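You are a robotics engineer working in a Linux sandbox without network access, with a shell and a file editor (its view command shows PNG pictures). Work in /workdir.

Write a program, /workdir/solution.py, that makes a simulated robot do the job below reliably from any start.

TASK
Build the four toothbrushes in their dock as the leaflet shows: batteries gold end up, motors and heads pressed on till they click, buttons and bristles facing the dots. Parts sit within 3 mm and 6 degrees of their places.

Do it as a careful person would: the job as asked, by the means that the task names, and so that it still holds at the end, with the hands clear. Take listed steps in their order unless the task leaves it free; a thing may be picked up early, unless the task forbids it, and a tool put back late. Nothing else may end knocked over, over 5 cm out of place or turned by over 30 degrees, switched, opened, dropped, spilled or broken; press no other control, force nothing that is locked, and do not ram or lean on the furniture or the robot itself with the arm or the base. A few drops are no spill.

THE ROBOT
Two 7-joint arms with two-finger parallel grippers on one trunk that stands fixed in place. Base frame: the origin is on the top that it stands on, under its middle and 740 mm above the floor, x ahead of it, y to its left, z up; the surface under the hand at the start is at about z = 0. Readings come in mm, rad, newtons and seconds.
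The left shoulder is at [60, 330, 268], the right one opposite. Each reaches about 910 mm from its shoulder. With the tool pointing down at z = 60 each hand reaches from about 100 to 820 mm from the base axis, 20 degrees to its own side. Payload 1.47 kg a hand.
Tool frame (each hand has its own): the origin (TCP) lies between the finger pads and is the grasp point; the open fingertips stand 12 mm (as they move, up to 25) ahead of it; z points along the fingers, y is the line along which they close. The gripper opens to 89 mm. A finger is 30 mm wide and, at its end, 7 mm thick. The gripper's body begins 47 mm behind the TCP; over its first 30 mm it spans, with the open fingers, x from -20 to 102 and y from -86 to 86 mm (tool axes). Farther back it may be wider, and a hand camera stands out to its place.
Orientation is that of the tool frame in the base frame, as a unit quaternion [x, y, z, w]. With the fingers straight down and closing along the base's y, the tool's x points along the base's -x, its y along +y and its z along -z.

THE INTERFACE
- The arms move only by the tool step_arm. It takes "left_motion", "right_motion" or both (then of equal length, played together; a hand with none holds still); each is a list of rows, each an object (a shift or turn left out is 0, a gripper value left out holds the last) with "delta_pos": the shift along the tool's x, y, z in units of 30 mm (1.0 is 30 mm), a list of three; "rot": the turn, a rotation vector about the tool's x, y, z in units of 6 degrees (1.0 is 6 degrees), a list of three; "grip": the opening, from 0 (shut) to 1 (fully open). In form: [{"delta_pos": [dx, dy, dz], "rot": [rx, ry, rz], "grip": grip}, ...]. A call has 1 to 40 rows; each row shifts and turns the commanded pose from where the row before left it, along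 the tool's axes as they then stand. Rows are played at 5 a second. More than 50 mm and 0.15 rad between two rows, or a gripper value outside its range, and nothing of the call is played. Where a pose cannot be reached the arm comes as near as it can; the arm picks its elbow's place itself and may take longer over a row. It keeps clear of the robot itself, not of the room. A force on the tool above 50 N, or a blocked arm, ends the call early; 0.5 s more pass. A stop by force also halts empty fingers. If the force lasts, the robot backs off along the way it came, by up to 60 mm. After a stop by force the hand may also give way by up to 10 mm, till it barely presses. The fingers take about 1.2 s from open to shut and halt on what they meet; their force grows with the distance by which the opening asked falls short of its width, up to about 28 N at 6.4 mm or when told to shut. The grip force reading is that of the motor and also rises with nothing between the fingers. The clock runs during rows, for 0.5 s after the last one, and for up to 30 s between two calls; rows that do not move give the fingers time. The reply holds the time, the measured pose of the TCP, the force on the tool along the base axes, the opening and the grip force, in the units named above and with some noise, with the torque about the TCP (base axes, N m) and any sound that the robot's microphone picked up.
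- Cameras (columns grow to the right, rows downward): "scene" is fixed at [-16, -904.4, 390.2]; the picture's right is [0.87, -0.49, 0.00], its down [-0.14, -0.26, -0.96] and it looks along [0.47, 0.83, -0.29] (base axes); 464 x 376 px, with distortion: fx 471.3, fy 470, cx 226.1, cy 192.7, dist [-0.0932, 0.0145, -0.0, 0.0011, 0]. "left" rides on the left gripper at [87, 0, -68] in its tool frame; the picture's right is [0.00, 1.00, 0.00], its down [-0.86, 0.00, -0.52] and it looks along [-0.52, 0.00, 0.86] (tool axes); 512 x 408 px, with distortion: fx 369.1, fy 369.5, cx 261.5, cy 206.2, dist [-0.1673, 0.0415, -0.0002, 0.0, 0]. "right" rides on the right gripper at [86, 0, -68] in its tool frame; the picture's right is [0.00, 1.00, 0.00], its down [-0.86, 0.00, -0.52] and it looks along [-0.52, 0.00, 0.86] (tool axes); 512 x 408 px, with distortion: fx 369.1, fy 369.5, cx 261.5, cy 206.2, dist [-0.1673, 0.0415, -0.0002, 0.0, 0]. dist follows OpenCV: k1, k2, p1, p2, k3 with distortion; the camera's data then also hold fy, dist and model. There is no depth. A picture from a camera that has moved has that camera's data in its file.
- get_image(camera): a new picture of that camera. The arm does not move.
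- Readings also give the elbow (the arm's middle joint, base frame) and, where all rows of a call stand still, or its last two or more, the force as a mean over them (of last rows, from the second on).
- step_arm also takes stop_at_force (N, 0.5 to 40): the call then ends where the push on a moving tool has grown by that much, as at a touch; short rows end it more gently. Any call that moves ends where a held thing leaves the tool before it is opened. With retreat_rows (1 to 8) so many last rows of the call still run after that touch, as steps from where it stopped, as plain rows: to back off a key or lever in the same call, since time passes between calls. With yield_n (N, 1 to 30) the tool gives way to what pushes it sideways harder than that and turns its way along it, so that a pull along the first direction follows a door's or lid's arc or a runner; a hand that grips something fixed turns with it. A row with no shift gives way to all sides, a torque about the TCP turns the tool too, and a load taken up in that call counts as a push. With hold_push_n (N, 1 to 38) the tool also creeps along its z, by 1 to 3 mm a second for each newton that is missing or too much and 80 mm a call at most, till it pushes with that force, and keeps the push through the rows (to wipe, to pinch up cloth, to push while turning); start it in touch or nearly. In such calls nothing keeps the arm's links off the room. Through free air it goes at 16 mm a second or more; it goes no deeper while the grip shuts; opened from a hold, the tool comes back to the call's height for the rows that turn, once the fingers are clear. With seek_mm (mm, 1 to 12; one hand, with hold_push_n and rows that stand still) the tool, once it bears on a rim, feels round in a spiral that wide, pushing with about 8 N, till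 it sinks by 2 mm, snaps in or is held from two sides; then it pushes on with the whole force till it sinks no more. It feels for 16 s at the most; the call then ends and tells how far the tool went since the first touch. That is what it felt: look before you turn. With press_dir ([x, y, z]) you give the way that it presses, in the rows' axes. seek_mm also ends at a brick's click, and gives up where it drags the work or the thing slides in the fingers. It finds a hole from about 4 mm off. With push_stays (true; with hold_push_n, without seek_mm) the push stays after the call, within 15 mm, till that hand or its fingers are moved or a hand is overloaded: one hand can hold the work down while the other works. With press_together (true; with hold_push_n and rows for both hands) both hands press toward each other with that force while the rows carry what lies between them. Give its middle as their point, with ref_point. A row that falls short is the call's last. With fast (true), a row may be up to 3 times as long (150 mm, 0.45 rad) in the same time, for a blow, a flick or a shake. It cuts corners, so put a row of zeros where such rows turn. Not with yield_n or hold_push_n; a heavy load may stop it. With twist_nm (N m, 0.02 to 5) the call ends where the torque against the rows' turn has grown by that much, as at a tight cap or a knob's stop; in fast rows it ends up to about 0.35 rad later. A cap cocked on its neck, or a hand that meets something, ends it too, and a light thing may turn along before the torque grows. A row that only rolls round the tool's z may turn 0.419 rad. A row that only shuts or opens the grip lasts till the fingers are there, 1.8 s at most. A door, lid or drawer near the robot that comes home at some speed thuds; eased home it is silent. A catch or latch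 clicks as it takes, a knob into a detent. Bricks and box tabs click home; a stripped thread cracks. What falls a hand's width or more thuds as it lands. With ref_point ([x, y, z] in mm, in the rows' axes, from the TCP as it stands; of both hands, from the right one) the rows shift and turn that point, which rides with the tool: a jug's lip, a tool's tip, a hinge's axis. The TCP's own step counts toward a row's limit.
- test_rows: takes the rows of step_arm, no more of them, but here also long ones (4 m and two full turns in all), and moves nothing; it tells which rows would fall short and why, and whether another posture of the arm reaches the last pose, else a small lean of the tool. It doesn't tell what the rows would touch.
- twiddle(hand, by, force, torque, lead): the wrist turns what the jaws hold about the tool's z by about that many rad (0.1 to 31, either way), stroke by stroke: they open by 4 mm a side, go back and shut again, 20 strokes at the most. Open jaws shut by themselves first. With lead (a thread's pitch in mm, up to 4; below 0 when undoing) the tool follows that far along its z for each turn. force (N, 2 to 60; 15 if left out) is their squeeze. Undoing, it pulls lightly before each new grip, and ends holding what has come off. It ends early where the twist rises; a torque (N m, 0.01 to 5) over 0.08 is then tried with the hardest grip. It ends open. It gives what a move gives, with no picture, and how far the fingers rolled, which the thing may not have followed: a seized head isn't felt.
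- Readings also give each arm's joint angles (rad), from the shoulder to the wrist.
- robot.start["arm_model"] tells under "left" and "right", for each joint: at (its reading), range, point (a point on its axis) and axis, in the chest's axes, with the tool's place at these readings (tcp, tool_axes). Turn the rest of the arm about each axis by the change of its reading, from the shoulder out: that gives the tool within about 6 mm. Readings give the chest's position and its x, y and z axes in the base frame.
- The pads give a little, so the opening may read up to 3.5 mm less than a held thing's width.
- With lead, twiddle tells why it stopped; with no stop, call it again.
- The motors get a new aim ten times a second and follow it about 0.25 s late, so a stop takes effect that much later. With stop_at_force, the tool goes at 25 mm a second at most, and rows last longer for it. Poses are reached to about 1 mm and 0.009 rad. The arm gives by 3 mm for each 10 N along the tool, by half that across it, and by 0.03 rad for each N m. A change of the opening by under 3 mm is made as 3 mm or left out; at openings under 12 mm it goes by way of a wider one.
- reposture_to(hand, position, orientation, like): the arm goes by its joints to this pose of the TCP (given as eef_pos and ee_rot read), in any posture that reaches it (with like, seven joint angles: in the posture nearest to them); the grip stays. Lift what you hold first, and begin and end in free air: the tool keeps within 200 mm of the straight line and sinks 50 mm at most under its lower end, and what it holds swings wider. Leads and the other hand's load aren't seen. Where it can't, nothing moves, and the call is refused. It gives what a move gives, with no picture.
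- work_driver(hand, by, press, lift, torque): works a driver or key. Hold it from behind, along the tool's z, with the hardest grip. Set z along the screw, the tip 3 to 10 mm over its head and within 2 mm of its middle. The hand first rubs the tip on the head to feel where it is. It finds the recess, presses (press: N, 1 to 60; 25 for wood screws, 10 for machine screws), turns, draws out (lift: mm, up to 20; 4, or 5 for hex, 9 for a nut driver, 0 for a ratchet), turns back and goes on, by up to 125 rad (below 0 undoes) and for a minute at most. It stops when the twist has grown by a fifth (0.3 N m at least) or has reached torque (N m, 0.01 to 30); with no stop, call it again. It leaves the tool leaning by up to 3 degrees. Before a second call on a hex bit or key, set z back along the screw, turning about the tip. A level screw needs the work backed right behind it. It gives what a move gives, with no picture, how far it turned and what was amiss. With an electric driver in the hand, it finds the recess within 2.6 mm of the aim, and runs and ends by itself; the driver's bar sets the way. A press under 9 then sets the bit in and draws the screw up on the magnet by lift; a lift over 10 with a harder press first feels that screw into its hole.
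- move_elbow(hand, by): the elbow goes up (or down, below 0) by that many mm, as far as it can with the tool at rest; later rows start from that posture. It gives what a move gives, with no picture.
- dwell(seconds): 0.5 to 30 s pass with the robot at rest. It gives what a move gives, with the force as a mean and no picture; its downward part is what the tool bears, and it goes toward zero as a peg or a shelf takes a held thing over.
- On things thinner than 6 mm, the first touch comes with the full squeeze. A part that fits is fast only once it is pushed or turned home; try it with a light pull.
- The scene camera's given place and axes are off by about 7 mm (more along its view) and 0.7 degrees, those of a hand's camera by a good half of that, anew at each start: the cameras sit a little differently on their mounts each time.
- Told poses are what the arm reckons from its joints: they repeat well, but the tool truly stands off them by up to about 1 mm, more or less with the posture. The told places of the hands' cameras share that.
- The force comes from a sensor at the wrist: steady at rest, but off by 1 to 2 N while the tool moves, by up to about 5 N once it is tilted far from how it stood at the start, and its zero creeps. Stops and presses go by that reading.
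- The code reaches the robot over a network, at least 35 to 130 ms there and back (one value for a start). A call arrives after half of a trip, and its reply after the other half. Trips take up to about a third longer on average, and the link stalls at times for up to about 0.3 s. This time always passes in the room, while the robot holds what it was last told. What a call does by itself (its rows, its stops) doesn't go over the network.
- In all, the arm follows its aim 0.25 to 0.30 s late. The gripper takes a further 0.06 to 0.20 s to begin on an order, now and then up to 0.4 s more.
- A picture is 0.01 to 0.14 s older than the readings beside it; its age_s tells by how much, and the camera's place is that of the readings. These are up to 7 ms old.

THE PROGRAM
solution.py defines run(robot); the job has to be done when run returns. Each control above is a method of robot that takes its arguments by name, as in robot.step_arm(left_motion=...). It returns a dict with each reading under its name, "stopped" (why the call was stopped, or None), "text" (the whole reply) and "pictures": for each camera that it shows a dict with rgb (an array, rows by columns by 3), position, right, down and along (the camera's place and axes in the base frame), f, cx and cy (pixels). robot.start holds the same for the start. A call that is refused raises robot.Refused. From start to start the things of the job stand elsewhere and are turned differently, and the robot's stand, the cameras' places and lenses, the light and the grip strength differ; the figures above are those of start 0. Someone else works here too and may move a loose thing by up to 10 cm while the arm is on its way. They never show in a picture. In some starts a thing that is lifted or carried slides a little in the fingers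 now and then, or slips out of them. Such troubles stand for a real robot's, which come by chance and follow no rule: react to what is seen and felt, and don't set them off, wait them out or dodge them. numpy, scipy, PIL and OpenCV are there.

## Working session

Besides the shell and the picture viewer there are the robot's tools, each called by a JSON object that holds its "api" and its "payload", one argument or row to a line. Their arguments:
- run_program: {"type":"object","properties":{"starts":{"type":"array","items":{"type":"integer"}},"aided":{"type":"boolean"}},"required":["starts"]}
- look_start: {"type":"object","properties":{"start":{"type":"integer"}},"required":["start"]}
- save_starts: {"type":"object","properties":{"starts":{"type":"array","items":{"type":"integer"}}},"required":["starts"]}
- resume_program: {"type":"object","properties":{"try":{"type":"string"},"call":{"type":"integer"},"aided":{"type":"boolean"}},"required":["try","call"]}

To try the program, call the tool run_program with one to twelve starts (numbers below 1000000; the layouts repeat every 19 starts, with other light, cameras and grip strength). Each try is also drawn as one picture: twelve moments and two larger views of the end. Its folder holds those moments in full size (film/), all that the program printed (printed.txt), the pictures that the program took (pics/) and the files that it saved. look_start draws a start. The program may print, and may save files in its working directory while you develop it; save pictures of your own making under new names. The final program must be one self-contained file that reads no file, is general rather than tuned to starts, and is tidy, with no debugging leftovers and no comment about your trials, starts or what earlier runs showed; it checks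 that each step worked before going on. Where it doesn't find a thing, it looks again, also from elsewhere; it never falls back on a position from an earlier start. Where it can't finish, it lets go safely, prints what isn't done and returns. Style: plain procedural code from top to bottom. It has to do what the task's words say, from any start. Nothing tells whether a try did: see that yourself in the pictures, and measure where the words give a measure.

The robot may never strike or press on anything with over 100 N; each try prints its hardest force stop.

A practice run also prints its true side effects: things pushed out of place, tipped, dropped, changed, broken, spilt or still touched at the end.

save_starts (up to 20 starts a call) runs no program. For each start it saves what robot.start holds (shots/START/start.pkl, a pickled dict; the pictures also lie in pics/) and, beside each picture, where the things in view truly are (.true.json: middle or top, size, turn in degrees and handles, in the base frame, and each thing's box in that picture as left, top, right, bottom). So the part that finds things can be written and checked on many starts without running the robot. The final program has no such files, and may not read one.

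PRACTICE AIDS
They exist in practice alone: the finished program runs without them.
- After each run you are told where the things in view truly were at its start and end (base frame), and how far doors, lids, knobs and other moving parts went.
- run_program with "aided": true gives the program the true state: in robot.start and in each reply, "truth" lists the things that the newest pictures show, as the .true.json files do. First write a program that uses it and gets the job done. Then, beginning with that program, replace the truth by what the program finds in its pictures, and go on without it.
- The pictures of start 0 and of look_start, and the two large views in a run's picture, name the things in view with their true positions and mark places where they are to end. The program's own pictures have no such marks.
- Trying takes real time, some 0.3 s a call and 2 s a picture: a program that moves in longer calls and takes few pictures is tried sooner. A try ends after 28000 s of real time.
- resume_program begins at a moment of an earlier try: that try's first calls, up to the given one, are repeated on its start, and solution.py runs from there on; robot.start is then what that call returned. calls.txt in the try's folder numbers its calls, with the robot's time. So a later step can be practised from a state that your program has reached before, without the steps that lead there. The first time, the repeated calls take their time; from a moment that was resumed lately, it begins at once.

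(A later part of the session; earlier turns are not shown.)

```bash
cd /workdir && cat src/40_arm.py src/50_look.py
```

```text
# ---------------------------------------------------------------- what is in the way

def surface(p, R, bands):
    """Points on these bands, about 3 mm apart."""
    points = []
    for band in bands:
        rim = band.radius * circle(max(6, round(2 * band.radius)))
        for z in np.linspace(band.low, band.high, round((band.high - band.low) / 3) + 2):
            points.append(rim + [*band.shift, z])
        points += [rim[::2] / 2 + [*band.shift, z] for z in (band.low, band.high)]
    return np.concatenate(points) @ R.T + p


def top_edges(frame, xs, ys):
    along_x, along_y = grid(np.arange(*xs, 3), ys, [0]), grid(xs, np.arange(*ys, 3), [0])
    return np.r_[along_x.reshape(-1, 3), along_y.reshape(-1, 3)] @ frame[1].T + frame[0]


def arm_balls(hand, q):
    """Balls (x, y, z, radius) that fill the forearm and the wrist, for each posture."""
    p, R, joints, _ = forward(hand, q)
    centres = [joints[:, 3] + (joints[:, 4] - joints[:, 3]) * share for share in np.linspace(0, 1, 8)]
    centres += [p - R[:, :, 2] * back for back in (175, 210, 245, 270)]
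    return np.concatenate([np.stack(centres, 1), np.full((len(q), len(centres), 1), 48)], 2)


def obstacles(hand, spot=None, but=None):
    """Balls on all that the hand must not touch; they lie closer together round the spot."""
    points = [surface(part['p'], part['R'], SHAPES[part['kind']]) for part in others(but)]
    points += [top_edges(S['dock'], (-50, 34), (-125, 125)), top_edges(S['board'], (-155, 155), (-420, 420))]
    points += [surface(*S['board'], FIXTURES), surface(0, np.eye(3), FLANGES)]
    sheet = grid([0], np.arange(-LEAFLET_WIDTH / 2 - 6, LEAFLET_WIDTH / 2 + 7, 3), np.arange(0, LEAFLET_HEIGHT + 6, 3))
    sheet[..., 0] = LEAFLET_LEAN * sheet[..., 2] - 2
    points += [sheet.reshape(-1, 3) @ S['leaflet'][1].T + S['leaflet'][0]]
    points += [np.c_[cloth, np.full(len(cloth), z)] for cloth in S['cloths'] for z in (5, 20, 35, 50)]
    points = np.concatenate(points)
    keep = np.arange(len(points)) % 7 == 0
    if spot is not None:
        keep |= np.linalg.norm(points - spot, axis=1) < 70
    balls = [np.c_[points[keep], np.zeros(keep.sum())], arm_balls(OTHER[hand], joint_angles(OTHER[hand])[None])[0]]
    balls += [[[*post.shift, z, post.radius] for z in np.arange(0, post.high, 15)] for post in POSTS]
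    return np.concatenate(balls)


def gripper_boxes(opening):
    """The gripper as boxes in the tool's frame: lower corners, upper corners and the room that each wants."""
    half, tip = opening / 2, fingertip(opening)
    fingers = [((-15, half, tip - 40), (15, half + 7, tip), 0), ((-9, half, tip - 42), (9, half + 13, tip - 10), 0),
               ((-12, half, tip - 60), (12, half + 30, tip - 38), 1), ((-10, 0, -90), (10, 52 + 0.4 * opening, -35), 2)]
    boxes = fingers + [((a[0], -b[1], a[2]), (b[0], -a[1], b[2]), room) for a, b, room in fingers]
    boxes += [((-22, -51, -80), (34, 51, -47), 2), ((-38, -51, -160), (38, 51, -80), 3),
              ((-58, -18, -122), (-35, 18, -83), 3), ((35, -18, -110), (111, 18, -64), 5)]
    return [np.array(column, float) for column in zip(*boxes)]


def gripper_gap(p, R, boxes, balls):
    """The least distance between the gripper and the balls, up to 30 mm."""
    local = (balls[:, :3] - p) @ R
    near = (np.abs(local - [26, 0, -67]) < balls[:, 3:] + [115, 120, 123]).all(1)
    local = local[near, None]
    distance = np.linalg.norm(np.maximum(np.maximum(boxes[0] - local, local - boxes[1]), 0), axis=2)
    return (distance - balls[near, 3:] - boxes[2]).min(initial=30)


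def ground_gap(p, R, boxes):
    """The gripper's least height over table, board and dock, for each of these points."""
    corners = np.array([[np.where(upper, high, low) for upper in itertools.product((0, 1), repeat=3)]
                        for low, high in zip(*boxes[:2])]).reshape(-1, 3)
    X = p[:, None] + corners @ R.T
    return (X[..., 2] - ground(X) - np.repeat(boxes[2], 8)).min(1)


def ball_gap(these, those):
    return (cdist(these[:, :3], those[:, :3]) - these[:, 3:] - those[:, 3]).min()


# ---------------------------------------------------------------- moving the arms

def call(control, **arguments):
    """Runs one of the robot's controls, keeps its readings and counts the clicks that were heard."""
    S['last'] = getattr(S['robot'], control)(**arguments)
    S['clicks'] += 'snap' in S['last']['text']
    return S['last']


def pose(hand):
    return np.array(S['last'][hand + '_eef_pos']), Rotation.from_quat(S['last'][hand + '_ee_rot']).as_matrix()


def joint_angles(hand):
    return np.array(S['last'][hand + '_joint angles'])


def opening_of(hand):
    return S['last'][hand + '_opening']


def forward(hand, q):
    """For each posture: the tool's pose, and a point and the axis of each joint."""
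    model = S['model'][hand]
    R, shift = np.tile(np.eye(3), (len(q), 1, 1)), np.tile(S['chest'], (len(q), 1))
    points, axes = [], []
    for j, (point, axis) in enumerate(zip(model['point'], model['axis'])):
        points.append(R @ point + shift)
        axes.append(R @ axis)
        R = R @ turn(axis, q[:, j] - model['at'][j])
        shift = points[-1] - R @ point
    return R @ model['tcp'] + shift, R @ np.transpose(model['tool_axes']), np.stack(points, 1), np.stack(axes, 1)


def solve(hand, q, p, R, free=1, rounds=12):
    """Moves each posture's free joints till the tool has this pose; gives them and their room to the joints' limits."""
    for _ in range(rounds):
        tool_p, tool_R, points, axes = forward(hand, q)
        error = np.c_[(p - tool_p) / 300, Rotation.from_matrix(R @ tool_R.transpose(0, 2, 1)).as_rotvec()]
        J = np.concatenate([np.cross(axes, tool_p[:, None] - points) / 300, axes], 2).transpose(0, 2, 1) * free
        step = (J.transpose(0, 2, 1) @ np.linalg.solve(J @ J.transpose(0, 2, 1) + np.eye(6) / 1000, error[..., None]))[..., 0]
        q = q + step / np.maximum(1, 2 * np.abs(step).max(1, keepdims=True))
    low, high = np.transpose(S['model'][hand]['range'])
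    q = (q - (low + high) / 2 + np.pi) % (2 * np.pi) - np.pi + (low + high) / 2
    return q, np.where(np.linalg.norm(error, axis=1) < 0.002, np.minimum(q - low, high - q).min(1), -1)


def posture(hand, p, R, balls, rise=0):
    """A good posture for the pose raised by 'rise', from which the tool can go down to it; or None."""
    model = S['model'][hand]
    wrist = p - 250 * R[:, 2] - model['point'][0] - S['chest']
    bearing = np.radians(heading(wrist)) * model['axis'][0][2]
    q = np.array([[bearing - 0.7 * swivel, -0.2, swivel, 2.1, *bend, 0] for swivel in np.arange(-1.5, 1.6, 0.5)
                  for bend in ((0, 1), (1.5, 1), (-1.5, 1), (0, -1))])
    _, tool_R, _, axes = forward(hand, q)
    q[:, 6] = np.arctan2((np.cross(tool_R[:, :, 0], R[:, 0]) * axes[:, 6]).sum(1), tool_R[:, :, 0] @ R[:, 0])
    lower, room = solve(hand, q, p, R, np.arange(7) != 2, 22)
    upper, upper_room = solve(hand, lower, p + rise * UP, R, 1, 6)
    room = np.minimum.reduce([room, upper_room, 2 - np.abs(lower[:, 4]), np.abs(lower[:, 5])])
    cost = np.abs(lower[:, 2]) + 0.3 * np.abs(lower[:, 4]) + 5 * np.maximum(0.4 - room, 0)
    for i in np.argsort(cost):
        if room[i] > 0.08 and ball_gap(arm_balls(hand, np.array([lower[i], upper[i]])).reshape(-1, 4), balls) > 10:
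            return upper[i]
    return None


def rows_to(hand, p, R, mm):
    start_p, start_R = pose(hand)
    spin = Rotation.from_matrix(start_R.T @ R).as_rotvec()
    count = int(max(np.linalg.norm(p - start_p) / mm, np.linalg.norm(spin) / 0.14)) + 1
    return [{'delta_pos': ((p - start_p) @ start_R @ turn(spin, np.linalg.norm(spin) * i / count) / count / 30).tolist(),
             'rot': (np.degrees(spin) / count / 6).tolist()} for i in range(count)]


def move(hand, p, R=None, mm=30, **options):
    """Moves the tool in a straight line, so many mm a row; tells whether something stopped it."""
    rows = rows_to(hand, p, pose(hand)[1] if R is None else R, mm)
    for i in range(0, len(rows), 40):
        if call('step_arm', **{hand + '_motion': rows[i:i + 40]}, **options)['stopped']:
            return True
    return False


def lift(hand, mm):
    return move(hand, pose(hand)[0] + mm * UP)


def settle(hand, p, R):
    """Brings the tool as near to a pose as the joints' friction allows."""
    move(hand, p, R, 5, stop_at_force=6)
    for _ in range(4):
        error = p - pose(hand)[0]
        if np.linalg.norm(error[:2]) < 0.3 or np.linalg.norm(error) > 3:
            break
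        move(hand, pose(hand)[0] + 0.6 * error)


def set_opening(hand, mm):
    if abs(opening_of(hand) - mm) > 1.5:
        call('step_arm', **{hand + '_motion': [{'grip': min(mm / 89, 1)}]})


def path_is_clear(hand, path, balls):
    boxes = gripper_boxes(opening_of(hand))
    p, R, _, _ = forward(hand, path)
    bodies = arm_balls(hand, path)
    for i in range(len(path)):
        gap = min(gripper_gap(p[i], R[i], boxes, balls), ground_gap(p[i:i + 1] - CLUTTER * UP, R[i], boxes)[0] + BOARD_TOP)
        if S['held']:
            load = S['held']['grasp']['in_hand']
            centres = (load[0] + np.linspace(0, 76, 7)[:, None] * load[1][:, 2]) @ R[i].T + p[i]
            gap = min(gap, ball_gap(np.c_[centres, np.full(7, 12)], balls), centres[:, 2].min() - CLUTTER)
        if gap < 18 or ball_gap(bodies[i], balls) < 8:
            return False
    return True


def swing(hand, q):
    """Goes to a posture by the joints, in stretches that keep to the path that was checked; tells whether it could."""
    start = joint_angles(hand)
    count = int(np.abs(q - start)[:6].max() / 0.9) + 1
    for goal in np.linspace(start, q, count + 1)[1:]:
        p, R, _, _ = forward(hand, goal[None])
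        try:
            call('reposture_to', hand=hand, position=p[0].tolist(), like=goal.tolist(),
                 orientation=Rotation.from_matrix(R[0]).as_quat().tolist())
        except S['robot'].Refused:
            arrived = False
            continue
        check_hold(hand)
        if S['last']['stopped']:
            raise Trouble(f'the {hand} arm was stopped on its way')
        arrived = True
    return arrived


def travel(hand, p, R, q):
    """Goes up, across and down to a pose with posture q, as low as is safe; tells whether it got there."""
    balls = obstacles(hand)
    for level in range(100, 451, 35):
        start_p, start_R = pose(hand)
        rise, fall = max(level - start_p[2], 0), max(level - p[2], 0)
        (first,), _ = solve(hand, joint_angles(hand)[None], start_p + rise * UP, start_R)
        (last,), room = solve(hand, q[None], p + fall * UP, R)
        if room[0] > 0.03 and path_is_clear(hand, np.linspace(first, last, int(np.abs(last - first).max() * 8) + 8), balls):
            if rise:
                lift(hand, rise)
            if swing(hand, last):
                if fall:
                    move(hand, p, R, 20, stop_at_force=6)
                return np.linalg.norm(pose(hand)[0] - p) < 8
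    return False


def park(hand):
    side = SIDE[hand]
    p, R = np.array([300., 430 * side, 380]), about_z(30 * side) @ DOWN
    if np.linalg.norm(pose(hand)[0] - p) > 10 and not travel(hand, p, R, posture(hand, p, R, obstacles(hand))):
        raise Trouble(f'the {hand} arm finds no way back')


def reach(hand, p, R, rise=0):
    """Takes the tool to 'rise' above a pose, if it can go on from there to the pose; tells whether it did."""
    park(OTHER[hand])
    q = posture(hand, p, R, obstacles(hand), rise)
    if q is None or not travel(hand, p + rise * UP, R, q):
        return False
    return not rise or 'every row is in reach' in S['robot'].test_rows(**{hand + '_motion': rows_to(hand, p, R, 30)})['text']


def check_hold(hand):
    """Notices when the held part has left the fingers."""
    part = S['held']
    if part and opening_of(hand) < part['grasp']['width'] - 4:
        part['state'], S['held'] = 'lost', None
        raise Trouble(f'the {name(part)} slipped out of the fingers')


# ---------------------------------------------------------------- looking

def picture(hand):
    call('dwell', seconds=0.5)
    return make_view(S['robot'].get_image(camera=hand)['pictures'][hand], hand, pose(hand), opening_of(hand))


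def look_from(hand, eye, target, yaw):
    """A picture with the camera at 'eye' and the target clear of the fingers, or None if the hand can't go there."""
    along = unit(target - eye)
    across = unit(np.cross(along, np.cross(about_z(yaw)[:, 1], along)))
    R = np.stack([np.cross(across, along), across, along], 1) @ about_y(21)
    p = eye - R @ [87, 0, -68]
    boxes = gripper_boxes(89)
    if gripper_gap(p, R, boxes, obstacles(hand)) < 22 or ground_gap(p[None], R, boxes)[0] < 60 or not reach(hand, p, R):
        return None
    set_opening(hand, 89)
    return picture(hand)


def look_round(hand, target, bearings, distance=200, tilt=33):
    """Pictures of a point from about these sides, as far as the hand can get there."""
    views = []
    for bearing in bearings:
        for farther, aside, twist in itertools.product((0, 40, 90), (0, 30, -30), (0, 50, -50)):
            eye = target + (distance + farther) * about_z(bearing + aside) @ about_y(tilt) @ UP
            view = look_from(hand, eye, target, bearing + aside + twist + 180)
            if view:
                views.append(view)
                break
    return views


def survey_views(hand):
    """Pictures of this hand's half of the table, from slightly other places each time."""
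    views = []
    for y, eye_x, target_x in ((80, -30, -120), (80, 20, 150), (260, 20, 150), (260, -30, -120), (440, -30, -120), (440, 20, 150)):
        station = S['board'][0] + [-32, SIDE[hand] * y, 0] + RANDOM.uniform(-25, 25, 3) * [1, 1, 0]
        yaw = SIDE[hand] * np.clip((SIDE[hand] * station[1] - 180) * 0.12, 0, 45)
        views.append(look_from(hand, station + [eye_x, 0, 400], station + [target_x, 0, 0], yaw))
    return [view for view in views if view]


def find_dock(hand, centre, span):
    """Looks for the dock from high above, round this point."""
    for dx, dy in ((0, 0), (-70, 0), (0, 130), (0, -130), (70, 0)):
        view = look_from(hand, centre + [dx - 40, dy, 420], centre + [dx, dy, 0], 0)
        if view:
            score, dock = match_dock(view, centre + [dx, dy, 0], span, range(-36, 37, 4), [0], 3)
            if score > (0.4 if others() else 0.6):
                shift_dock(*dock)
                return view
    raise Trouble('the dock was not found')


def check_dock(hand):
    """Makes sure that the dock is where it is thought to be."""
    for _ in range(3):
        views = look_round(hand, S['dock'][0], (180,), 270, 25)
        if views and fit_dock(views):
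            return
        find_dock(hand, S['dock'][0], 120)
    raise Trouble('the dock does not show clearly')


def get_bearings():
    """Finds the dock, sets both cameras right by it, and then finds everything else."""
    find_dock('right', S['dock'][0], 170)
    views = []
    for hand in ('left', 'right'):
        side = SIDE[hand]
        S['board'] = (S['dock'][0] + S['dock'][1] @ [32, 0, BOARD_TOP - DOCK_TOP], S['dock'][1])
        close = []
        for higher in (0, 40, 80):
            for x, y, yaw in ((-130, 0, 0), (0, 60, 10), (0, 110, 90), (40, 0, 180), (0, -90, 235)):
                eye = S['dock'][0] + [x, side * y, 225 + higher]
                close.append(look_from(hand, eye, S['dock'][0], side * yaw))
            close.append(look_from(hand, S['dock'][0] + [-30, side * 60, 330], S['dock'][0] + [-60, side * 110, 0], 0))
            close = [view for view in close if view]
            if calibrate(hand, close):
                break
        else:
            raise Trouble(f'the {hand} camera does not show the dock well enough')
        wide = survey_views(hand)
        balance(hand, close + wide)
        views += close + wide
    S['board'] = (S['dock'][0] + S['dock'][1] @ [32, 0, BOARD_TOP - DOCK_TOP], S['dock'][1])
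    S['leaflet'], S['cloths'] = find_leaflet(views), find_cloths(views)
    for hole, colour in enumerate(read_dots(views)):
        for kind, paint in zip(SHAPES, (colour, 'gold', colour, RING_FOR[colour], colour)):
            S['parts'].append({'kind': kind, 'colour': paint, 'hole': hole, 'state': 'lost'})
    find_parts(views, S['parts'])


def survey():
    """Looks over the whole table again for all parts that are not yet in the dock."""
    views = survey_views('left') + survey_views('right')
    check_dock('right')
    S['cloths'] = find_cloths(views)
    find_parts(views, [part for part in S['parts'] if part['state'] != 'docked'])
    S['decoys'] = []


def nearer_hand(X):
    return 'left' if X[1] > 0 else 'right'


def inspect(part):
    """Takes a close look at a loose part and its neighbours; searches for it if it is not where it was."""
    for _ in range(5):
        if part['state'] == 'lost':
            survey()
        if part['state'] == 'lost':
            continue
        spot = middle(part)
        bearings = heading(part['R'][:, 2]) + np.array([0, 180, 90]) if abs(part['R'][2, 2]) < 0.95 else (180, 60, -60)
        views = look_round(nearer_hand(spot), spot, bearings)
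        found = search(part, views, spot, (30, 30)) if len(views) > 1 else {'score': 0}
        if found['score'] > CLEAR:
            part.update(found)
            refine(part, views)
            if part['kind'] == 'handle':
                other_way = dict(part)
                turn_over(other_way)
                if bore_shows(part, views, others(part)) < bore_shows(other_way, views, others(part)):
                    turn_over(part)
            for other in others(part):
                if other['state'] == 'loose' and np.linalg.norm(middle(other) - spot) < 110:
                    found = search(other, views, middle(other), (20, 20))
                    if found['score'] > CLEAR:
                        other.update(found)
            return
        found = search(part, views, spot, (140, 140)) if views else found
        if found['score'] > CLEAR:
            part.update(found)
        else:
            part['state'] = 'lost'
            S['decoys'].append(spot)
    raise Trouble(f'the {name(part)} was not found')
```

```bash
cd /workdir && cat src/60_plan.py src/70_steps.py src/90_run.py
```

```text
# ---------------------------------------------------------------- choosing grips and places

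def grip_lines(part):
    """The lines along which the pads can bear on a part: start, direction, the tool's headings, measures, cost."""
    kind, p, R = part['kind'], part['p'], part['R']
    if abs(R[2, 2]) > 0.99:
        yaws = heading(R[:, 0]) + np.array([0, 180]) if kind == 'head' else np.arange(0, 360, 15)
        return [(p, R[:, 2], yaws, GRIPS[kind], 0)]
    yaws = heading(R[:, 2]) + np.array([0, 180])
    if kind == 'head' and abs(R[2, 0]) < 0.6:
        return [(p + 4.5 * R[:, 0], R[:, 2], yaws, GRIPS[kind]._replace(width=14), 0)]
    lines = [(p, R[:, 2], yaws, GRIPS[kind], 0)]
    if kind != 'head' and abs(R[2, 2]) < (0.3 if kind == 'ring' else 0.12):
        length, radius = SHAPES[kind][-1].high, SHAPES[kind][0].radius
        by_ends = Grip(length, radius - 5, radius + (10 if kind == 'ring' else 5), 0, 99)
        lines.append((p + R[:, 2] * length / 2 - radius * UP, UP, yaws + 90, by_ends, 0 if kind == 'ring' else 4))
    return lines


def pad_places(start, direction, grip, R, direct):
    """Points for a tool with this orientation at which the pads bear well on the line, and what each costs."""
    axis, tip = direction @ R, fingertip(grip.width)
    offsets = grid(np.arange(-24, 24.1, 2), [0], tip - np.arange(-14, 38, 1)).reshape(-1, 3)
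    foot = offsets - axis * (grip.low + grip.high) / 2
    along = np.arange(0.5, grip.high)
    X = foot[:, None] + along[:, None] * axis
    covered = (np.abs(X[..., 0]) < 15) & (X[..., 2] < tip) & (X[..., 2] > tip - 40)
    bearing = covered & (along > grip.low)
    contact = bearing.sum(1)
    under = ((grid([-15, 15], [0], [tip, tip - 40]).reshape(4, 3) - foot[:, None]) @ axis).min(1)
    off_centre = np.abs((X[..., 0] * bearing).sum(1)) / np.maximum(contact, 1)
    cost = 0.25 * np.maximum(min(20, grip.high - grip.low) - contact, 0) + 0.12 * off_centre
    ok = contact >= min(8, (grip.high - grip.low) / 2)
    if grip is GRIPS['motor']:
        cost += 2.5 * (covered & (np.abs(along - BUTTON) < 4)).any(1)
    if grip.least == 99 and grip.width > 10:
        ok &= (contact >= grip.high - grip.low - 1) & (off_centre < 11)
    if direct:
        ok &= under >= grip.least
        cost += 0.08 * np.abs(under - grip.best)
    else:
        cost += 0.03 * np.abs(X[:, len(along) // 2, 0]) + 0.03 * np.abs(X[:, len(along) // 2, 2] - tip + 10)
    return -foot[ok] @ R.T + start, cost[ok]


def lean_to_stand(in_hand):
    """How far the tool leans when the held part stands upright."""
    return np.degrees(np.arccos(np.clip(-in_hand[1][2, 2], -1, 1)))


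def grasps(part, balls, direct):
    """Ways to grip a part that touch nothing else, the best first; if 'direct', only those fit for its place."""
    found = []
    for start, direction, yaws, grip, extra in grip_lines(part):
        pitches = np.arange(-60, 61, 15) if len(yaws) > 2 else np.arange(-60, 61, 7.5)
        for yaw, pitch in itertools.product(yaws, pitches):
            R = about_z(yaw) @ about_y(pitch) @ DOWN
            lean = lean_to_stand((None, R.T @ part['R']))
            if direct and lean > {'head': 4, 'ring': 25}.get(part['kind'], 61):
                continue
            points, costs = pad_places(start, direction, grip, R, direct)
            costs = costs + extra + (pitch / 30) ** 2 + direct * (lean / 30) ** 2 + abs(wrap(yaw)) / 400
            choices = []
            for play in (min(16, 89 - grip.width), 9):
                boxes = gripper_boxes(grip.width + play)
                free = np.flatnonzero(ground_gap(points, R, boxes) > 1.2)
                free = free[np.argsort(costs[free])]
                for i in np.r_[free[:2], free[2:300:12]].astype(int):
                    cost = costs[i] + (play == 9) * 0.7
                    if choices and cost > min(choices)[0]:
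                        break
                    gap = gripper_gap(points[i], R, boxes, balls)
                    if gap > 1.8:
                        choices.append((cost + 0.5 * max(8 - gap, 0), i, play))
            if choices:
                cost, i, play = min(choices)
                found.append({'cost': cost, 'p': points[i], 'R': R, 'width': grip.width, 'opening': grip.width + play,
                              'in_hand': ((part['p'] - points[i]) @ R, R.T @ part['R'])})
    return sorted(found, key=lambda grasp: grasp['cost'])


def levelled(up):
    """The tool's orientation, at heading 0, at which this direction of the tool's frame points up."""
    return DOWN @ Rotation.align_vectors([-UP], [up])[0].as_matrix()


def lowest_height(part, grasp):
    """How far down the held part's lower end can go in its place before the fingers meet something."""
    place, tip = PLACES[part['kind']], fingertip(grasp['width'])
    under = ((grid([-15, 15], [0], [tip]).reshape(2, 3) - grasp['in_hand'][0]) @ grasp['in_hand'][1][:, 2]).min()
    return max(place.seat, place.shoulder + (0.3 if part['kind'] == 'ring' else 2) - under)


def dock_poses(hand, part, grasp, balls):
    """Poses of the tool that hold the part in its place and can be reached, the best first."""
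    foot, turned = grasp['in_hand']
    level, front = levelled(turned[:, 2]), heading(-S['dock'][1][:, 0])
    yaws = [front - heading(level @ turned[:, 0])] if part['kind'] == 'head' else front + np.arange(0, 360, 15)
    boxes, choices = gripper_boxes(grasp['width'] + 10), []
    for yaw in yaws:
        R = about_z(yaw) @ level
        p = place_of(part, lowest_height(part, grasp)) - R @ foot
        gap = gripper_gap(p + 6 * UP, R, boxes, balls)
        if gap > 2 and ground_gap(p[None], R, boxes)[0] > 0:
            choices.append((abs(wrap(yaw)) / 60 + 0.5 * max(6 - gap, 0), p, R))
    for _, p, R in sorted(choices, key=lambda choice: choice[0]):
        if posture(hand, p, R, balls, 60) is not None:
            yield p, R


def free_spots(hand, balls):
    """Level spots on this hand's side with room all round, the best first."""
    spots = plan_grid(S['board'][0] + [-60, 0, 0], (220, 480), 0, 20).reshape(-1, 3)
    spots[:, 2] = ground(spots)
    spots = spots[(spots[:, 2] < DOCK_TOP) & (spots[:, 1] * SIDE[hand] > -120) & may_hold_part(spots[None])[0]]
    room = (cdist(spots[:, :2], balls[:, :2]) - balls[:, 3])[:, balls[:, 2] < 200].min(1)
    cost = -np.minimum(room, 70) + np.linalg.norm(spots - [380, 150 * SIDE[hand], 0], axis=1) / 20
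    chosen = []
    for i in np.argsort(cost):
        if len(chosen) < 4 and room[i] > 25 and all(np.linalg.norm(spots[i] - spot) > 70 for spot in chosen):
            chosen.append(spots[i])
    return chosen


def rest_poses(hand, part, grasp, balls):
    """Poses of the tool for setting the held part down in the open: standing if the grip allows it, else lying."""
    kind, (foot, turned) = part['kind'], grasp['in_hand']
    axis, lean = turned[:, 2], lean_to_stand(grasp['in_hand'])
    if kind == 'ring':
        axis, lean = (axis, lean) if lean < 90 else (-axis, 180 - lean)
        up = turn(np.cross(-UP, axis + [1e-6, 0, 0]), np.radians(min(lean, 38))) @ -UP
    else:
        up = axis if lean < 61 else unit(axis * axis[2] - UP + [1e-6, 0, 0])
    if up[2] > -0.48:
        return
    rise = abs(axis @ up)
    height = rise * BODY[kind] / 2 + np.sqrt(max(1 - rise ** 2, 0)) * SHAPES[kind][0].radius
    boxes = gripper_boxes(grasp['width'] + 10)
    for spot, yaw in itertools.product(free_spots(hand, balls), (0, 180, 90, -90, 45, -45, 135, -135)):
        R = about_z(yaw) @ levelled(up)
        p = spot + height * UP - R @ (foot + turned[:, 2] * BODY[kind] / 2)
        drop = max(1 - ground_gap(p[None], R, boxes)[0], 0)
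        p = p + drop * UP
        body = surface(p + R @ foot, R @ turned, SHAPES[kind])[::9]
        if (drop < (12 if kind == 'ring' else 2 if rise > 0.9 else 6) and gripper_gap(p, R, boxes, balls) > 6
                and ball_gap(np.c_[body, np.zeros(len(body))], balls) > 15 and posture(hand, p, R, balls, 50) is not None):
            yield p, R


def ways_to_take(part):
    """Hand and grip for a part: first those that can put it in its place, then those that can set it down better."""
    first = nearer_hand(middle(part))
    for direct, hand in itertools.product((True, False), (first, OTHER[first])):
        if hand != first and abs(middle(part)[1]) > 200:
            continue
        park(OTHER[hand])
        balls = obstacles(hand, middle(part))
        around = obstacles(hand, place_of(part, PLACES[part['kind']].rim), part)
        ways = grasps(part, balls, direct)
        if direct:
            ways = [grasp for grasp in ways if grasp['cost'] < 10.5]
        else:
            ways.sort(key=lambda grasp: lean_to_stand(grasp['in_hand']) > 61 and part['kind'] != 'ring')
        for grasp in ways[:40]:
            if posture(hand, grasp['p'], grasp['R'], balls, HOVER) is None:
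                continue
            if next((dock_poses if direct else rest_poses)(hand, part, grasp, around), None):
                yield hand, grasp, direct


def suits_next_grip(part, p, R):
    """Whether the part, set down from this pose of the tool, could then be gripped for its place."""
    foot, turned = part['grasp']['in_hand']
    rested = {**part, 'p': p + R @ foot, 'R': R @ turned}
    if part['kind'] == 'ring' or rested['R'][2, 2] > 0.9:
        return True
    balls = obstacles(part['hand'], middle(rested))
    return any(posture(part['hand'], grasp['p'], grasp['R'], balls, HOVER) is not None
               for grasp in grasps(rested, balls, True) if grasp['cost'] < 8)


# ---------------------------------------------------------------- handling the parts

def close_on(hand, width):
    """Shuts the fingers and tells whether they hold something that wide."""
    call('step_arm', **{hand + '_motion': [{'grip': 0}]})
    return -3.5 < opening_of(hand) - width < 2.5


def let_go(hand, part, state):
    """Opens the fingers a little, notes where the part is left, and lifts the hand clear of it."""
    p, R = pose(hand)
    foot, turned = part['grasp']['in_hand']
    part.update(p=p + R @ foot, R=R @ turned, state=state)
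    S['held'] = None
    set_opening(hand, part['grasp']['width'] + 10)
    move(hand, p + 45 * UP, mm=10)


def pick(part):
    """Takes a part; gives the hand, and whether the grip is fit for putting the part in its place."""
    for hand, grasp, direct in itertools.islice(ways_to_take(part), 8):
        set_opening(hand, grasp['opening'])
        if reach(hand, grasp['p'], grasp['R'], HOVER):
            break
    else:
        raise Trouble(f'there is no way to grip the {name(part)}')

    views = [picture(hand)]
    before = dict(part)
    refine(part, views, 1)
    if shows(part, views) < min(FAINT, 0.5 * part['score']):
        raise Trouble(f'the {name(part)} is not where it was')
    axis = 2 if abs(part['R'][2, 2]) < 0.9 else 0
    swivel = about_z(wrap(heading(part['R'][:, axis]) - heading(before['R'][:, axis])) * (axis == 2 or part['kind'] == 'head'))
    p, R = middle(part) + swivel @ (grasp['p'] - middle(before)), swivel @ grasp['R']
    p[2] = grasp['p'][2]

    settle(hand, p + 25 * UP, R)
    move(hand, p, R, 3, stop_at_force=5)
    if pose(hand)[0][2] > p[2] + 2.5 or not close_on(hand, grasp['width']):
        set_opening(hand, grasp['opening'])
        lift(hand, HOVER)
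        raise Trouble(f'the fingers missed the {name(part)}')

    foot, turned = grasp['in_hand']
    if part['kind'] == 'head':
        front = turned[:, 0] @ np.array([[0, 1, 0], np.cross([0, 1, 0], turned[:, 2])]).T
        turned = turned @ about_z(np.round(heading(front) / 90) * 90 - heading(front)).T
    grasp['in_hand'] = (foot + (p - pose(hand)[0])[2] * R[2], turned)
    part.update(state='held', grasp=grasp, hand=hand)
    S['held'] = part
    move(hand, p + HOVER * UP, mm=12)
    check_hold(hand)
    return hand, direct


def set_down(hand, part):
    """Sets the held part down in the open, from where it can be taken with a better grip."""
    fit_held(part, picture(hand))
    for p, R in itertools.islice(rest_poses(hand, part, part['grasp'], obstacles(hand)), 12):
        if suits_next_grip(part, p, R) and reach(hand, p, R, HOVER):
            move(hand, p, R, 3, stop_at_force=4)
            check_hold(hand)
            return let_go(hand, part, 'loose')
    raise Trouble(f'there is no room to set the {name(part)} down')


def line_up(hand, part, target, height):
    """Looks at the held part and its target, and brings the part's lower end upright to this height over it."""
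    view = picture(hand)
    check_hold(hand)
    fit_held(part, view)
    if height > PLACES[part['kind']].top + 8:
        if not fit_dock([view]):
            S['dock_in_doubt'] = True
        target = place_of(part, 0)
    target = fit_target(part, view, target)
    foot, turned = part['seen_in_hand']
    R = Rotation.align_vectors([UP], [part['R'][:, 2]])[0].as_matrix() @ view['tool'][1]
    if part['kind'] == 'head':
        R = about_z(heading(-S['dock'][1][:, 0]) - heading(R @ turned[:, 0])) @ R
    settle(hand, target + height * UP - R @ foot, R)
    return target, R


def insert(hand, part):
    """Carries the held part to its place and lowers it in, feeling round for the opening if it meets the rim."""
    place, grasp = PLACES[part['kind']], part['grasp']
    around = obstacles(hand, place_of(part, place.rim))
    for p, R in itertools.islice(dock_poses(hand, part, grasp, around), 6):
        if reach(hand, p, R, place.top + 30 - lowest_height(part, grasp)):
            break
    else:
        raise Trouble(f'the {name(part)} cannot be brought to its place')

    target, R = line_up(hand, part, None, place.top + 9)
    target, R = line_up(hand, part, target, place.rim + 3)
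    foot, goal = R @ part['seen_in_hand'][0], lowest_height(part, grasp)
    if goal > place.rim - 4.5:
        raise Trouble(f'the {name(part)} has slid too far in the fingers')

    # The camera tells least about the direction in which it looks, so the opening is sought mostly along that.
    spots = grid(np.arange(-4, 4.1, 0.25), np.arange(-2.5, 2.6, 0.25), [0]).reshape(-1, 3)
    chance = (1 + ((spots / [1.8, 1, 1]) ** 2).sum(1)) ** -2.5
    spots = spots @ about_z(heading(R[:, 0])).T + target - foot * [1, 1, 0]
    near = np.exp(-(cdist(spots, spots) / 0.7) ** 4)
    for _ in range(16):
        move(hand, pose(hand)[0] * [1, 1, 0] + (goal - foot[2] - 0.5) * UP, mm=1.5, stop_at_force=4)
        check_hold(hand)
        p = pose(hand)[0]
        if p[2] + foot[2] < place.rim - 4:
            return
        chance *= 1 - 0.85 * near[np.linalg.norm(spots - p, axis=1).argmin()]
        lift(hand, 3)
        move(hand, pose(hand)[0] + (spots[(near @ chance).argmax()] - p) * [1, 1, 0])
    lift(hand, place.top + 25 - place.rim)
    raise Trouble(f'the {name(part)} would not go in')


def press_home(hand):
    """Presses down, harder each time, till a click is heard."""
    clicks = S['clicks']
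    for force in (18, 24, 30):
        call('step_arm', **{hand + '_motion': [{'delta_pos': [0, 0, 0]}] * 6}, hold_push_n=force)
        if S['clicks'] > clicks:
            return True
    return False


def turn_hand(hand, degrees):
    """Turns the upright tool on the spot."""
    rows = int(abs(degrees) / 15) + 1
    call('step_arm', **{hand + '_motion': [{'rot': [0, 0, float(-degrees / rows / 6)]}] * rows})


def click_motor(hand, motor):
    """Turns the motor on its handle till the button faces the dot, and presses it home."""
    front, opening = heading(-S['dock'][1][:, 0]), 35
    p, R = motor['p'] + (30 + fingertip(25)) * UP, about_z(front + 180) @ DOWN
    set_opening(hand, opening)
    if not reach(hand, p, R, HOVER):
        raise Trouble(f'the {name(motor)} cannot be reached in the dock')
    settle(hand, p + 20 * UP, R)
    for attempt in range(12):
        settle(hand, p, R)
        bearing = button_bearing(motor, picture(hand))
        error = 100 * SIDE[hand] if bearing is None else wrap(front - bearing)
        if motor.get('clicked') and abs(error) < 2 + attempt / 6:
            return lift(hand, HOVER)
        if error * SIDE[hand] < -15:
            turn_hand(hand, -error)
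        if not close_on(hand, 25):
            break
        turn_hand(hand, error)
        if abs(error) < 15 and not motor.get('clicked'):
            motor['clicked'] = press_home(hand)
        set_opening(hand, opening)
    set_opening(hand, opening)
    lift(hand, HOVER)
    raise Trouble(f'the {name(motor)} would not click on with its button to the dot')


def check_seated(hand, part):
    """Looks whether a part that was let go sits in its place."""
    views = [picture(hand)]
    seat = PLACES[part['kind']].seat
    part.update(p=place_of(part, seat), R=S['dock'][1] @ about_z(180))
    mask = open_to_view(views[0], [other for other in others() if other['hole'] != part['hole']])
    bands = [band._replace(low=max(band.low, PLACES[part['kind']].shoulder - seat), ends=(False, band.ends[1]))
             for band in SHAPES[part['kind']] if band.high + seat > PLACES[part['kind']].shoulder]
    p, _, agreed = fit_edges(bands, part['p'], part['R'], views, [mask], np.eye(3), (0.6, 0.6, 3, 0, 0, 0), (8, 4, 2))
    S['note']('seated', name(part), (p - part['p']).round(1), round(agreed, 2), round(shows(part, views), 2))
    part['p'] = p * [1, 1, 0] + seat * UP


def install(part):
    """Brings one part from wherever it lies into its place."""
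    for _ in range(4):
        inspect(part)
        hand, direct = pick(part)
        if direct:
            break
        set_down(hand, part)
    else:
        raise Trouble(f'the {name(part)} could not be set down for a better grip')
    insert(hand, part)
    if part['kind'] == 'head':
        part['clicked'] = press_home(hand)
    let_go(hand, part, 'docked')
    check_seated(hand, part)
    if part['kind'] == 'motor':
        click_motor(hand, part)


# ---------------------------------------------------------------- the job

def run(robot):
    S.update(robot=robot, last=robot.start, model=robot.start['arm_model'], chest=np.array(robot.start['chest position']),
             mount={hand: np.zeros(6) for hand in SIDE}, white={}, parts=[], cloths=[], decoys=[], held=None, clicks=0)
    # Till they are found, the hands keep clear of these as if they stood in the middle of the work space.
    S.update(dock=(np.array([310., 0, DOCK_TOP]), np.eye(3)), board=(np.array([340., 0, BOARD_TOP]), np.eye(3)),
             leaflet=(np.array([490., 0, 0]), np.eye(3)))
    get_bearings()
    for kind in SHAPES:
        waiting = [part for part in S['parts'] if part['kind'] == kind]
        for _ in range(12):
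            if waiting:
                part = waiting.pop(0)
                try:
                    install(part)
                except Trouble as trouble:
                    print(trouble)
                    if S['held']:
                        set_down(part['hand'], part)
                    if part['state'] != 'docked':
                        waiting.append(part)
    for hand in SIDE:
        park(hand)
```

```bash
cd /workdir && cat dev/trace.py dev/build.sh dev/h1.py dev/h2.py dev/e1.py dev/r1.py; ls runs; df -h . | tail -1
```

```text
# ---- development tracing
import sys,pickle,time,traceback
np.set_printoptions(precision=1,suppress=True,linewidth=200)
_LOG=open('log.txt','w');_N={'call':0,'pic':0,'depth':0}
def note(*a):
    print(f"[{_N['call']}|{_N['pic']}] "+' '*_N['depth']+' '.join(str(x) for x in a),file=_LOG,flush=True)
S['note']=note
def _short(x):
    if isinstance(x,dict):return name(x) if 'kind' in x else 'view' if 'lab' in x else ('score %.2f'%x['score']+(' p%s tilt %.0f'%(x['p'],tilt_of(x)) if 'p' in x else '')) if 'score' in x else 'dict'
    if isinstance(x,(list,tuple)):return '('+','.join(_short(y) for y in x[:4])+')'
    if isinstance(x,np.ndarray):return 'R(yaw %.1f pitch %.1f)'%(wrap(heading(x[:,1])-90),np.degrees(np.arcsin(np.clip(x[2,0],-1,1)))) if x.shape==(3,3) else str(x) if x.size<8 else 'arr'
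    if isinstance(x,float):return '%.2f'%x
    return str(x)
def _wrap(n,before=False,extra=None):
    f=globals()[n]
    def g(*a,**k):
        if before:note('>',n,*map(_short,a))
        _N['depth']+=1
        try:r=f(*a,**k)
        except Trouble as t:
            note('TROUBLE',n,t);raise
        finally:_N['depth']-=1
        if not before:note(n,*map(_short,a),'->',_short(r),extra(*a) if extra else '')
        return r
    globals()[n]=g
class _Robot:
    def __init__(s,r):s.r=r;s.start=r.start;s.Refused=r.Refused
    def __getattr__(s,n):
        def g(**k):
            _N['call']+=1
            try:r=getattr(s.r,n)(**k)
            except s.Refused as e:_N['call']-=1;note('REFUSED',n,str(e)[:100],*([np.round(x,2).tolist() for x in(joint_angles(k['hand']),k['like'],pose(k['hand'])[0],k['position'])] if n=='reposture_to' else []));raise
            if n=='get_image':
                _N['pic']+=1;h=k['camera'];_N['truth']=r.get('truth')
                keepS={a:b for a,b in S.items() if a not in('robot','last','note')}
                pickle.dump({'pic':r['pictures'][h],'truth':r.get('truth'),'last':{a:b for a,b in S['last'].items() if a not in('pictures','truth','arm_model')},'hand':h,'S':keepS,'call':_N['call']},open(f"{_N['pic']:03d}.pkl",'wb'))
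            elif n=='test_rows':
                if 'every row' not in r['text']:note('TEST',r['text'][:250])
            elif r['stopped'] or 'heard' in r['text']:
                h=k.get('hand') or ('left' if 'left_motion' in k else 'right')
                note('  stop' if r['stopped'] else '  sound',r[h+'_eef_pos'],r[h+'_force'],'' if 'as was asked' in str(r['stopped']) else r['stopped'],[l for l in r['text'].split('\n') if 'heard' in l])
            if n not in('test_rows','get_image') and S.get('held'):
                h=S['held']['hand'];o=r[h+'_opening']
                if abs(o-_N.get('op',o))>0.4 and _N.get('who') is S['held']['grasp']:note('  OPENING',_N['op'],'->',o,r[h+'_grip_force'])
                _N['op'],_N['who']=o,S['held']['grasp']
            return r
        return g
_HALF={'handle':39,'battery':25,'motor':37,'ring':4.5,'head':38}
def _true(q,p=None,R=None):
    p,R=(q['p'],q['R']) if p is None else (p,R)
    c=p+R@[2*(q['kind']=='head'),0,_HALF[q['kind']]]
    T=[t for t in _N.get('truth') or [] if 'centre' in t and q['kind'] in t['name'] and (q['kind']=='battery' or q['colour'] in t['name'])]
    if not T:return ' T?'
    t=min(T,key=lambda t:np.linalg.norm(t['centre']-c));e=t['centre']-c
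    if q['kind']=='battery' and np.linalg.norm(e)>35:return ' T?'
    return ' T%s tilt %s yaw %s'%(e,t['tilt'],t['yaw'])+(' OFF' if np.linalg.norm(e)>3 else '')
def _held(q,v):
    f,t=q['grasp']['in_hand'];tp,tR=v['tool']
    return 'd %s'%(q['seen_in_hand'][0]-f)+_true(q,tp+tR@f,tR@t)+' vs %.0f'%tilt_of({'R':tR@t})
def _inh(p,*a):
    f,t=p['grasp']['in_hand'];return 'in_hand %s axis %s'%(f,np.round(t[:,2]*57.3,1))
for _n in('install','survey','inspect','insert','set_down','click_motor','get_bearings','check_dock'):_wrap(_n,True)
_wrap('button_bearing',extra=lambda q,v:_true(q))
for _n in('fit_target','fit_dock','shows','bore_shows'):_wrap(_n)
_wrap('press_home',extra=lambda h:'%s %s'%(pose(h)[0],S['last'][h+'_force']))
_wrap('calibrate',extra=lambda h,v:'%s %s %.1f'%(S['mount'][h],S['dock'][0],heading(S['dock'][1][:,0])))
_wrap('fit_held',extra=_held)
_wrap('check_seated',extra=lambda h,q:_true(q))
_wrap('refine',extra=lambda p,*a:'score %.2f mid %s tilt %.0f head %.0f'%(p['score'],middle(p),tilt_of(p),heading(p['R'][:,2 if tilt_of(p)%180>1 else 0]))+_true(p))
_wrap('pick',extra=lambda p:_inh(p)+' cost %.1f %s op %.1f'%(p['grasp']['cost'],_short(p['grasp']['R']),opening_of(p['hand'])))
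_wrap('find_parts',extra=lambda v,P:' '.join('%s:%s'%(q['kind'][:2],'--' if q['state']=='lost' else '%d'%(100*q['score'])) for q in P))
_wrap('let_go',extra=lambda h,p,s:'%s tilt %.1f'%(p['p'],tilt_of(p)))
_run=run
def run(robot):
    t0=time.time();c0=time.process_time()
    try:_run(_Robot(robot))
    except Exception:
        note('CRASH',traceback.format_exc());print('CRASH',traceback.format_exc()[-300:])
    note('END real %.0f cpu %.0f sim %.0f'%(time.time()-t0,time.process_time()-c0,S['last']['t']))
cd /workdir; cat src/*.py dev/trace.py > solution.py; python3 -m py_compile solution.py && echo built
import glob,sys,pickle,time
for f in sorted(glob.glob('/workdir/src/[1-8]*.py')):exec(compile(open(f).read(),f,'exec'))
np.set_printoptions(precision=2,suppress=True,linewidth=170)
sys.path.insert(0,'/workdir/dev')
from mont import mont
TR=pickle.load(open('/workdir/dev/truth.pkl','rb'))
def dockof(s):
    hd=[t for t in TR[s%19] if t['name']=='pink brush head'][0]['centre'];return np.array([hd[0]-30,hd[1]+190,48.])
def load(f):
    d=pickle.load(open(f,'rb'));l=d['last'];h=d['hand']
    v=make_view(d['pic'],h,(np.array(l[h+'_eef_pos']),Rotation.from_quat(l[h+'_ee_rot']).as_matrix()),l[h+'_opening']);v['f']=f;v['truth']=d.get('truth')
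    return v
def bgr(v): return (v['rgb'][:,:,::-1]*255).astype(np.uint8).copy()
def draw(im,v,part,col=(0,255,0),k=1):
    for b in SHAPES[part['kind']]:
        pts=outline(b,part['p'][None],part['R'][None],v['p'],12)[0][0]
        for u in project(v,pts):cv2.circle(im,(int((u[0]+.5)*k),int((u[1]+.5)*k)),0 if k==1 else 1,col,-1)
def setup(s):
    FIX=pickle.load(open('/workdir/dev/fix.pkl','rb'))
    S.update(mount=FIX[s],white={},dock=(dockof(s),np.eye(3)),board=(dockof(s)+[32,0,-36],np.eye(3)),cloths=[],decoys=[],held=None,parts=[])
    V=[load(f) for f in sorted(glob.glob(f'/workdir/runs/00[78]_start{s}/*_[ds]*.pkl'))]
    for h in('left','right'):balance(h,[v for v in V if v['hand']==h])
    return V
exec(open('/workdir/dev/h1.py').read())
def get(run,n):
    """restores S as it was at picture n of a run and gives the view"""
    d=pickle.load(open(f'/workdir/runs/{run}/{n:03d}.pkl','rb'));S.update(d['S']);l=S['last']=d['last'];h=d['hand']
    v=make_view(d['pic'],h,(np.array(l[h+'_eef_pos']),Rotation.from_quat(l[h+'_ee_rot']).as_matrix()),l[h+'_opening']);v['truth']=d.get('truth');v['n']=n;v['call']=d['call']
    return v
def heldpose(v):
    q=S['held'];f,t=q['grasp']['in_hand'];return {**q,'p':v['tool'][0]+v['tool'][1]@f,'R':v['tool'][1]@t}
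def gam(im,g=0.7):return (255*(im/255.)**g).astype(np.uint8)


def run(robot):
    S.update(robot=robot, last=robot.start, model=robot.start['arm_model'], chest=np.array(robot.start['chest position']),held=None,clicks=0)
    np.set_printoptions(precision=2,suppress=True,linewidth=200)
    L=open('log.txt','w')
    def go(q,like=True):
        q=np.array(q,float);p,R,_,_=forward('right',q[None]);a=joint_angles('right')
        try:
            call('reposture_to',hand='right',position=p[0].tolist(),orientation=Rotation.from_matrix(R[0]).as_quat().tolist(),**({'like':q.tolist()} if like else {}))
            print('ok ',q,'got',joint_angles('right'),p[0].round(),R[0][:,2],file=L,flush=True)
        except robot.Refused as e:print('REF',q,p[0].round(),R[0][:,2],file=L,flush=True)
    call('step_arm',left_motion=[{'delta_pos':[0.5,1.2,-0.5]}]*7)
    b=[0.4,-0.3,0.2,1.7]
    for w in ([0,1.2,-2],[0,0.6,-2],[0,0.2,-2],[0,0.0,-2],[0,-0.2,-2],[0,-0.6,-2],[0,0.6,-2],[1,0.6,-2],[1,0.2,-2],[1,0,-2],[1,-0.2,-2],[1,-0.6,-2],[1,0.6,-2],[1.6,0.6,-2],[1.6,0.2,-2],[1.6,0,-2],[1.6,-0.2,-2],[1.6,-0.6,-2],[2.2,-0.6,-2],[2.2,-0.2,-2],[2.2,0,-2],[2.2,0.3,-2],[1.2,0.3,-2],[1.2,-0.6,-2],[0.4,0.6,-2],[0,1.2,-2]):
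        go(b+w)
exec(open('/workdir/dev/h2.py').read())
import re,ast
for run in sys.argv[1:]:
    get(run,30);seen=set();k=0
    for l in open(f'/workdir/runs/{run}/log.txt'):
        if 'REFUSED' not in l:continue
        a=[np.array(ast.literal_eval(x)) for x in re.findall(r'\[[-0-9., ]+\]',l[l.index('moved'):])]
        h=min(SIDE,key=lambda h:np.linalg.norm(forward(h,a[0][None])[0][0]-a[2]))
        P,R,J,_=forward(h,np.linspace(a[0],a[1],20));d=unit(P[-1]-P[0]);off=np.linalg.norm(np.cross(P-P[0],d),axis=1).max()
        key=tuple((a[0]*2).round())+tuple((a[1]*1.5).round())
        if key in seen:continue
        seen.add(key);k+=1
        if k<14:print(l.split()[0],h[0],a[0].round(1),a[1].round(1),'dev %.0f sink %.0f'%(off,min(P[0,2],P[-1,2])-P[:,2].min()))
002_start1
003_start0
004_start0
005_start0
006_start1
006_start5
007_start19
007_start20
007_start21
007_start22
007_start23
007_start24
007_start25
007_start26
007_start27
007_start28
008_start29
008_start30
008_start31
008_start32
008_start33
008_start34
008_start35
008_start36
008_start37
009_start0
010_start0
011_start0
012_start0
013_start0
014_start38
014_start40
014_start41
014_start42
014_start45
014_start49
014_start50
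014_start51
015_start38
016_start40
016_start41
016_start42
016_start45
016_start49
016_start50
017_start41
018_start41
/dev/vda        252G  4.0G   78G   5% /
```

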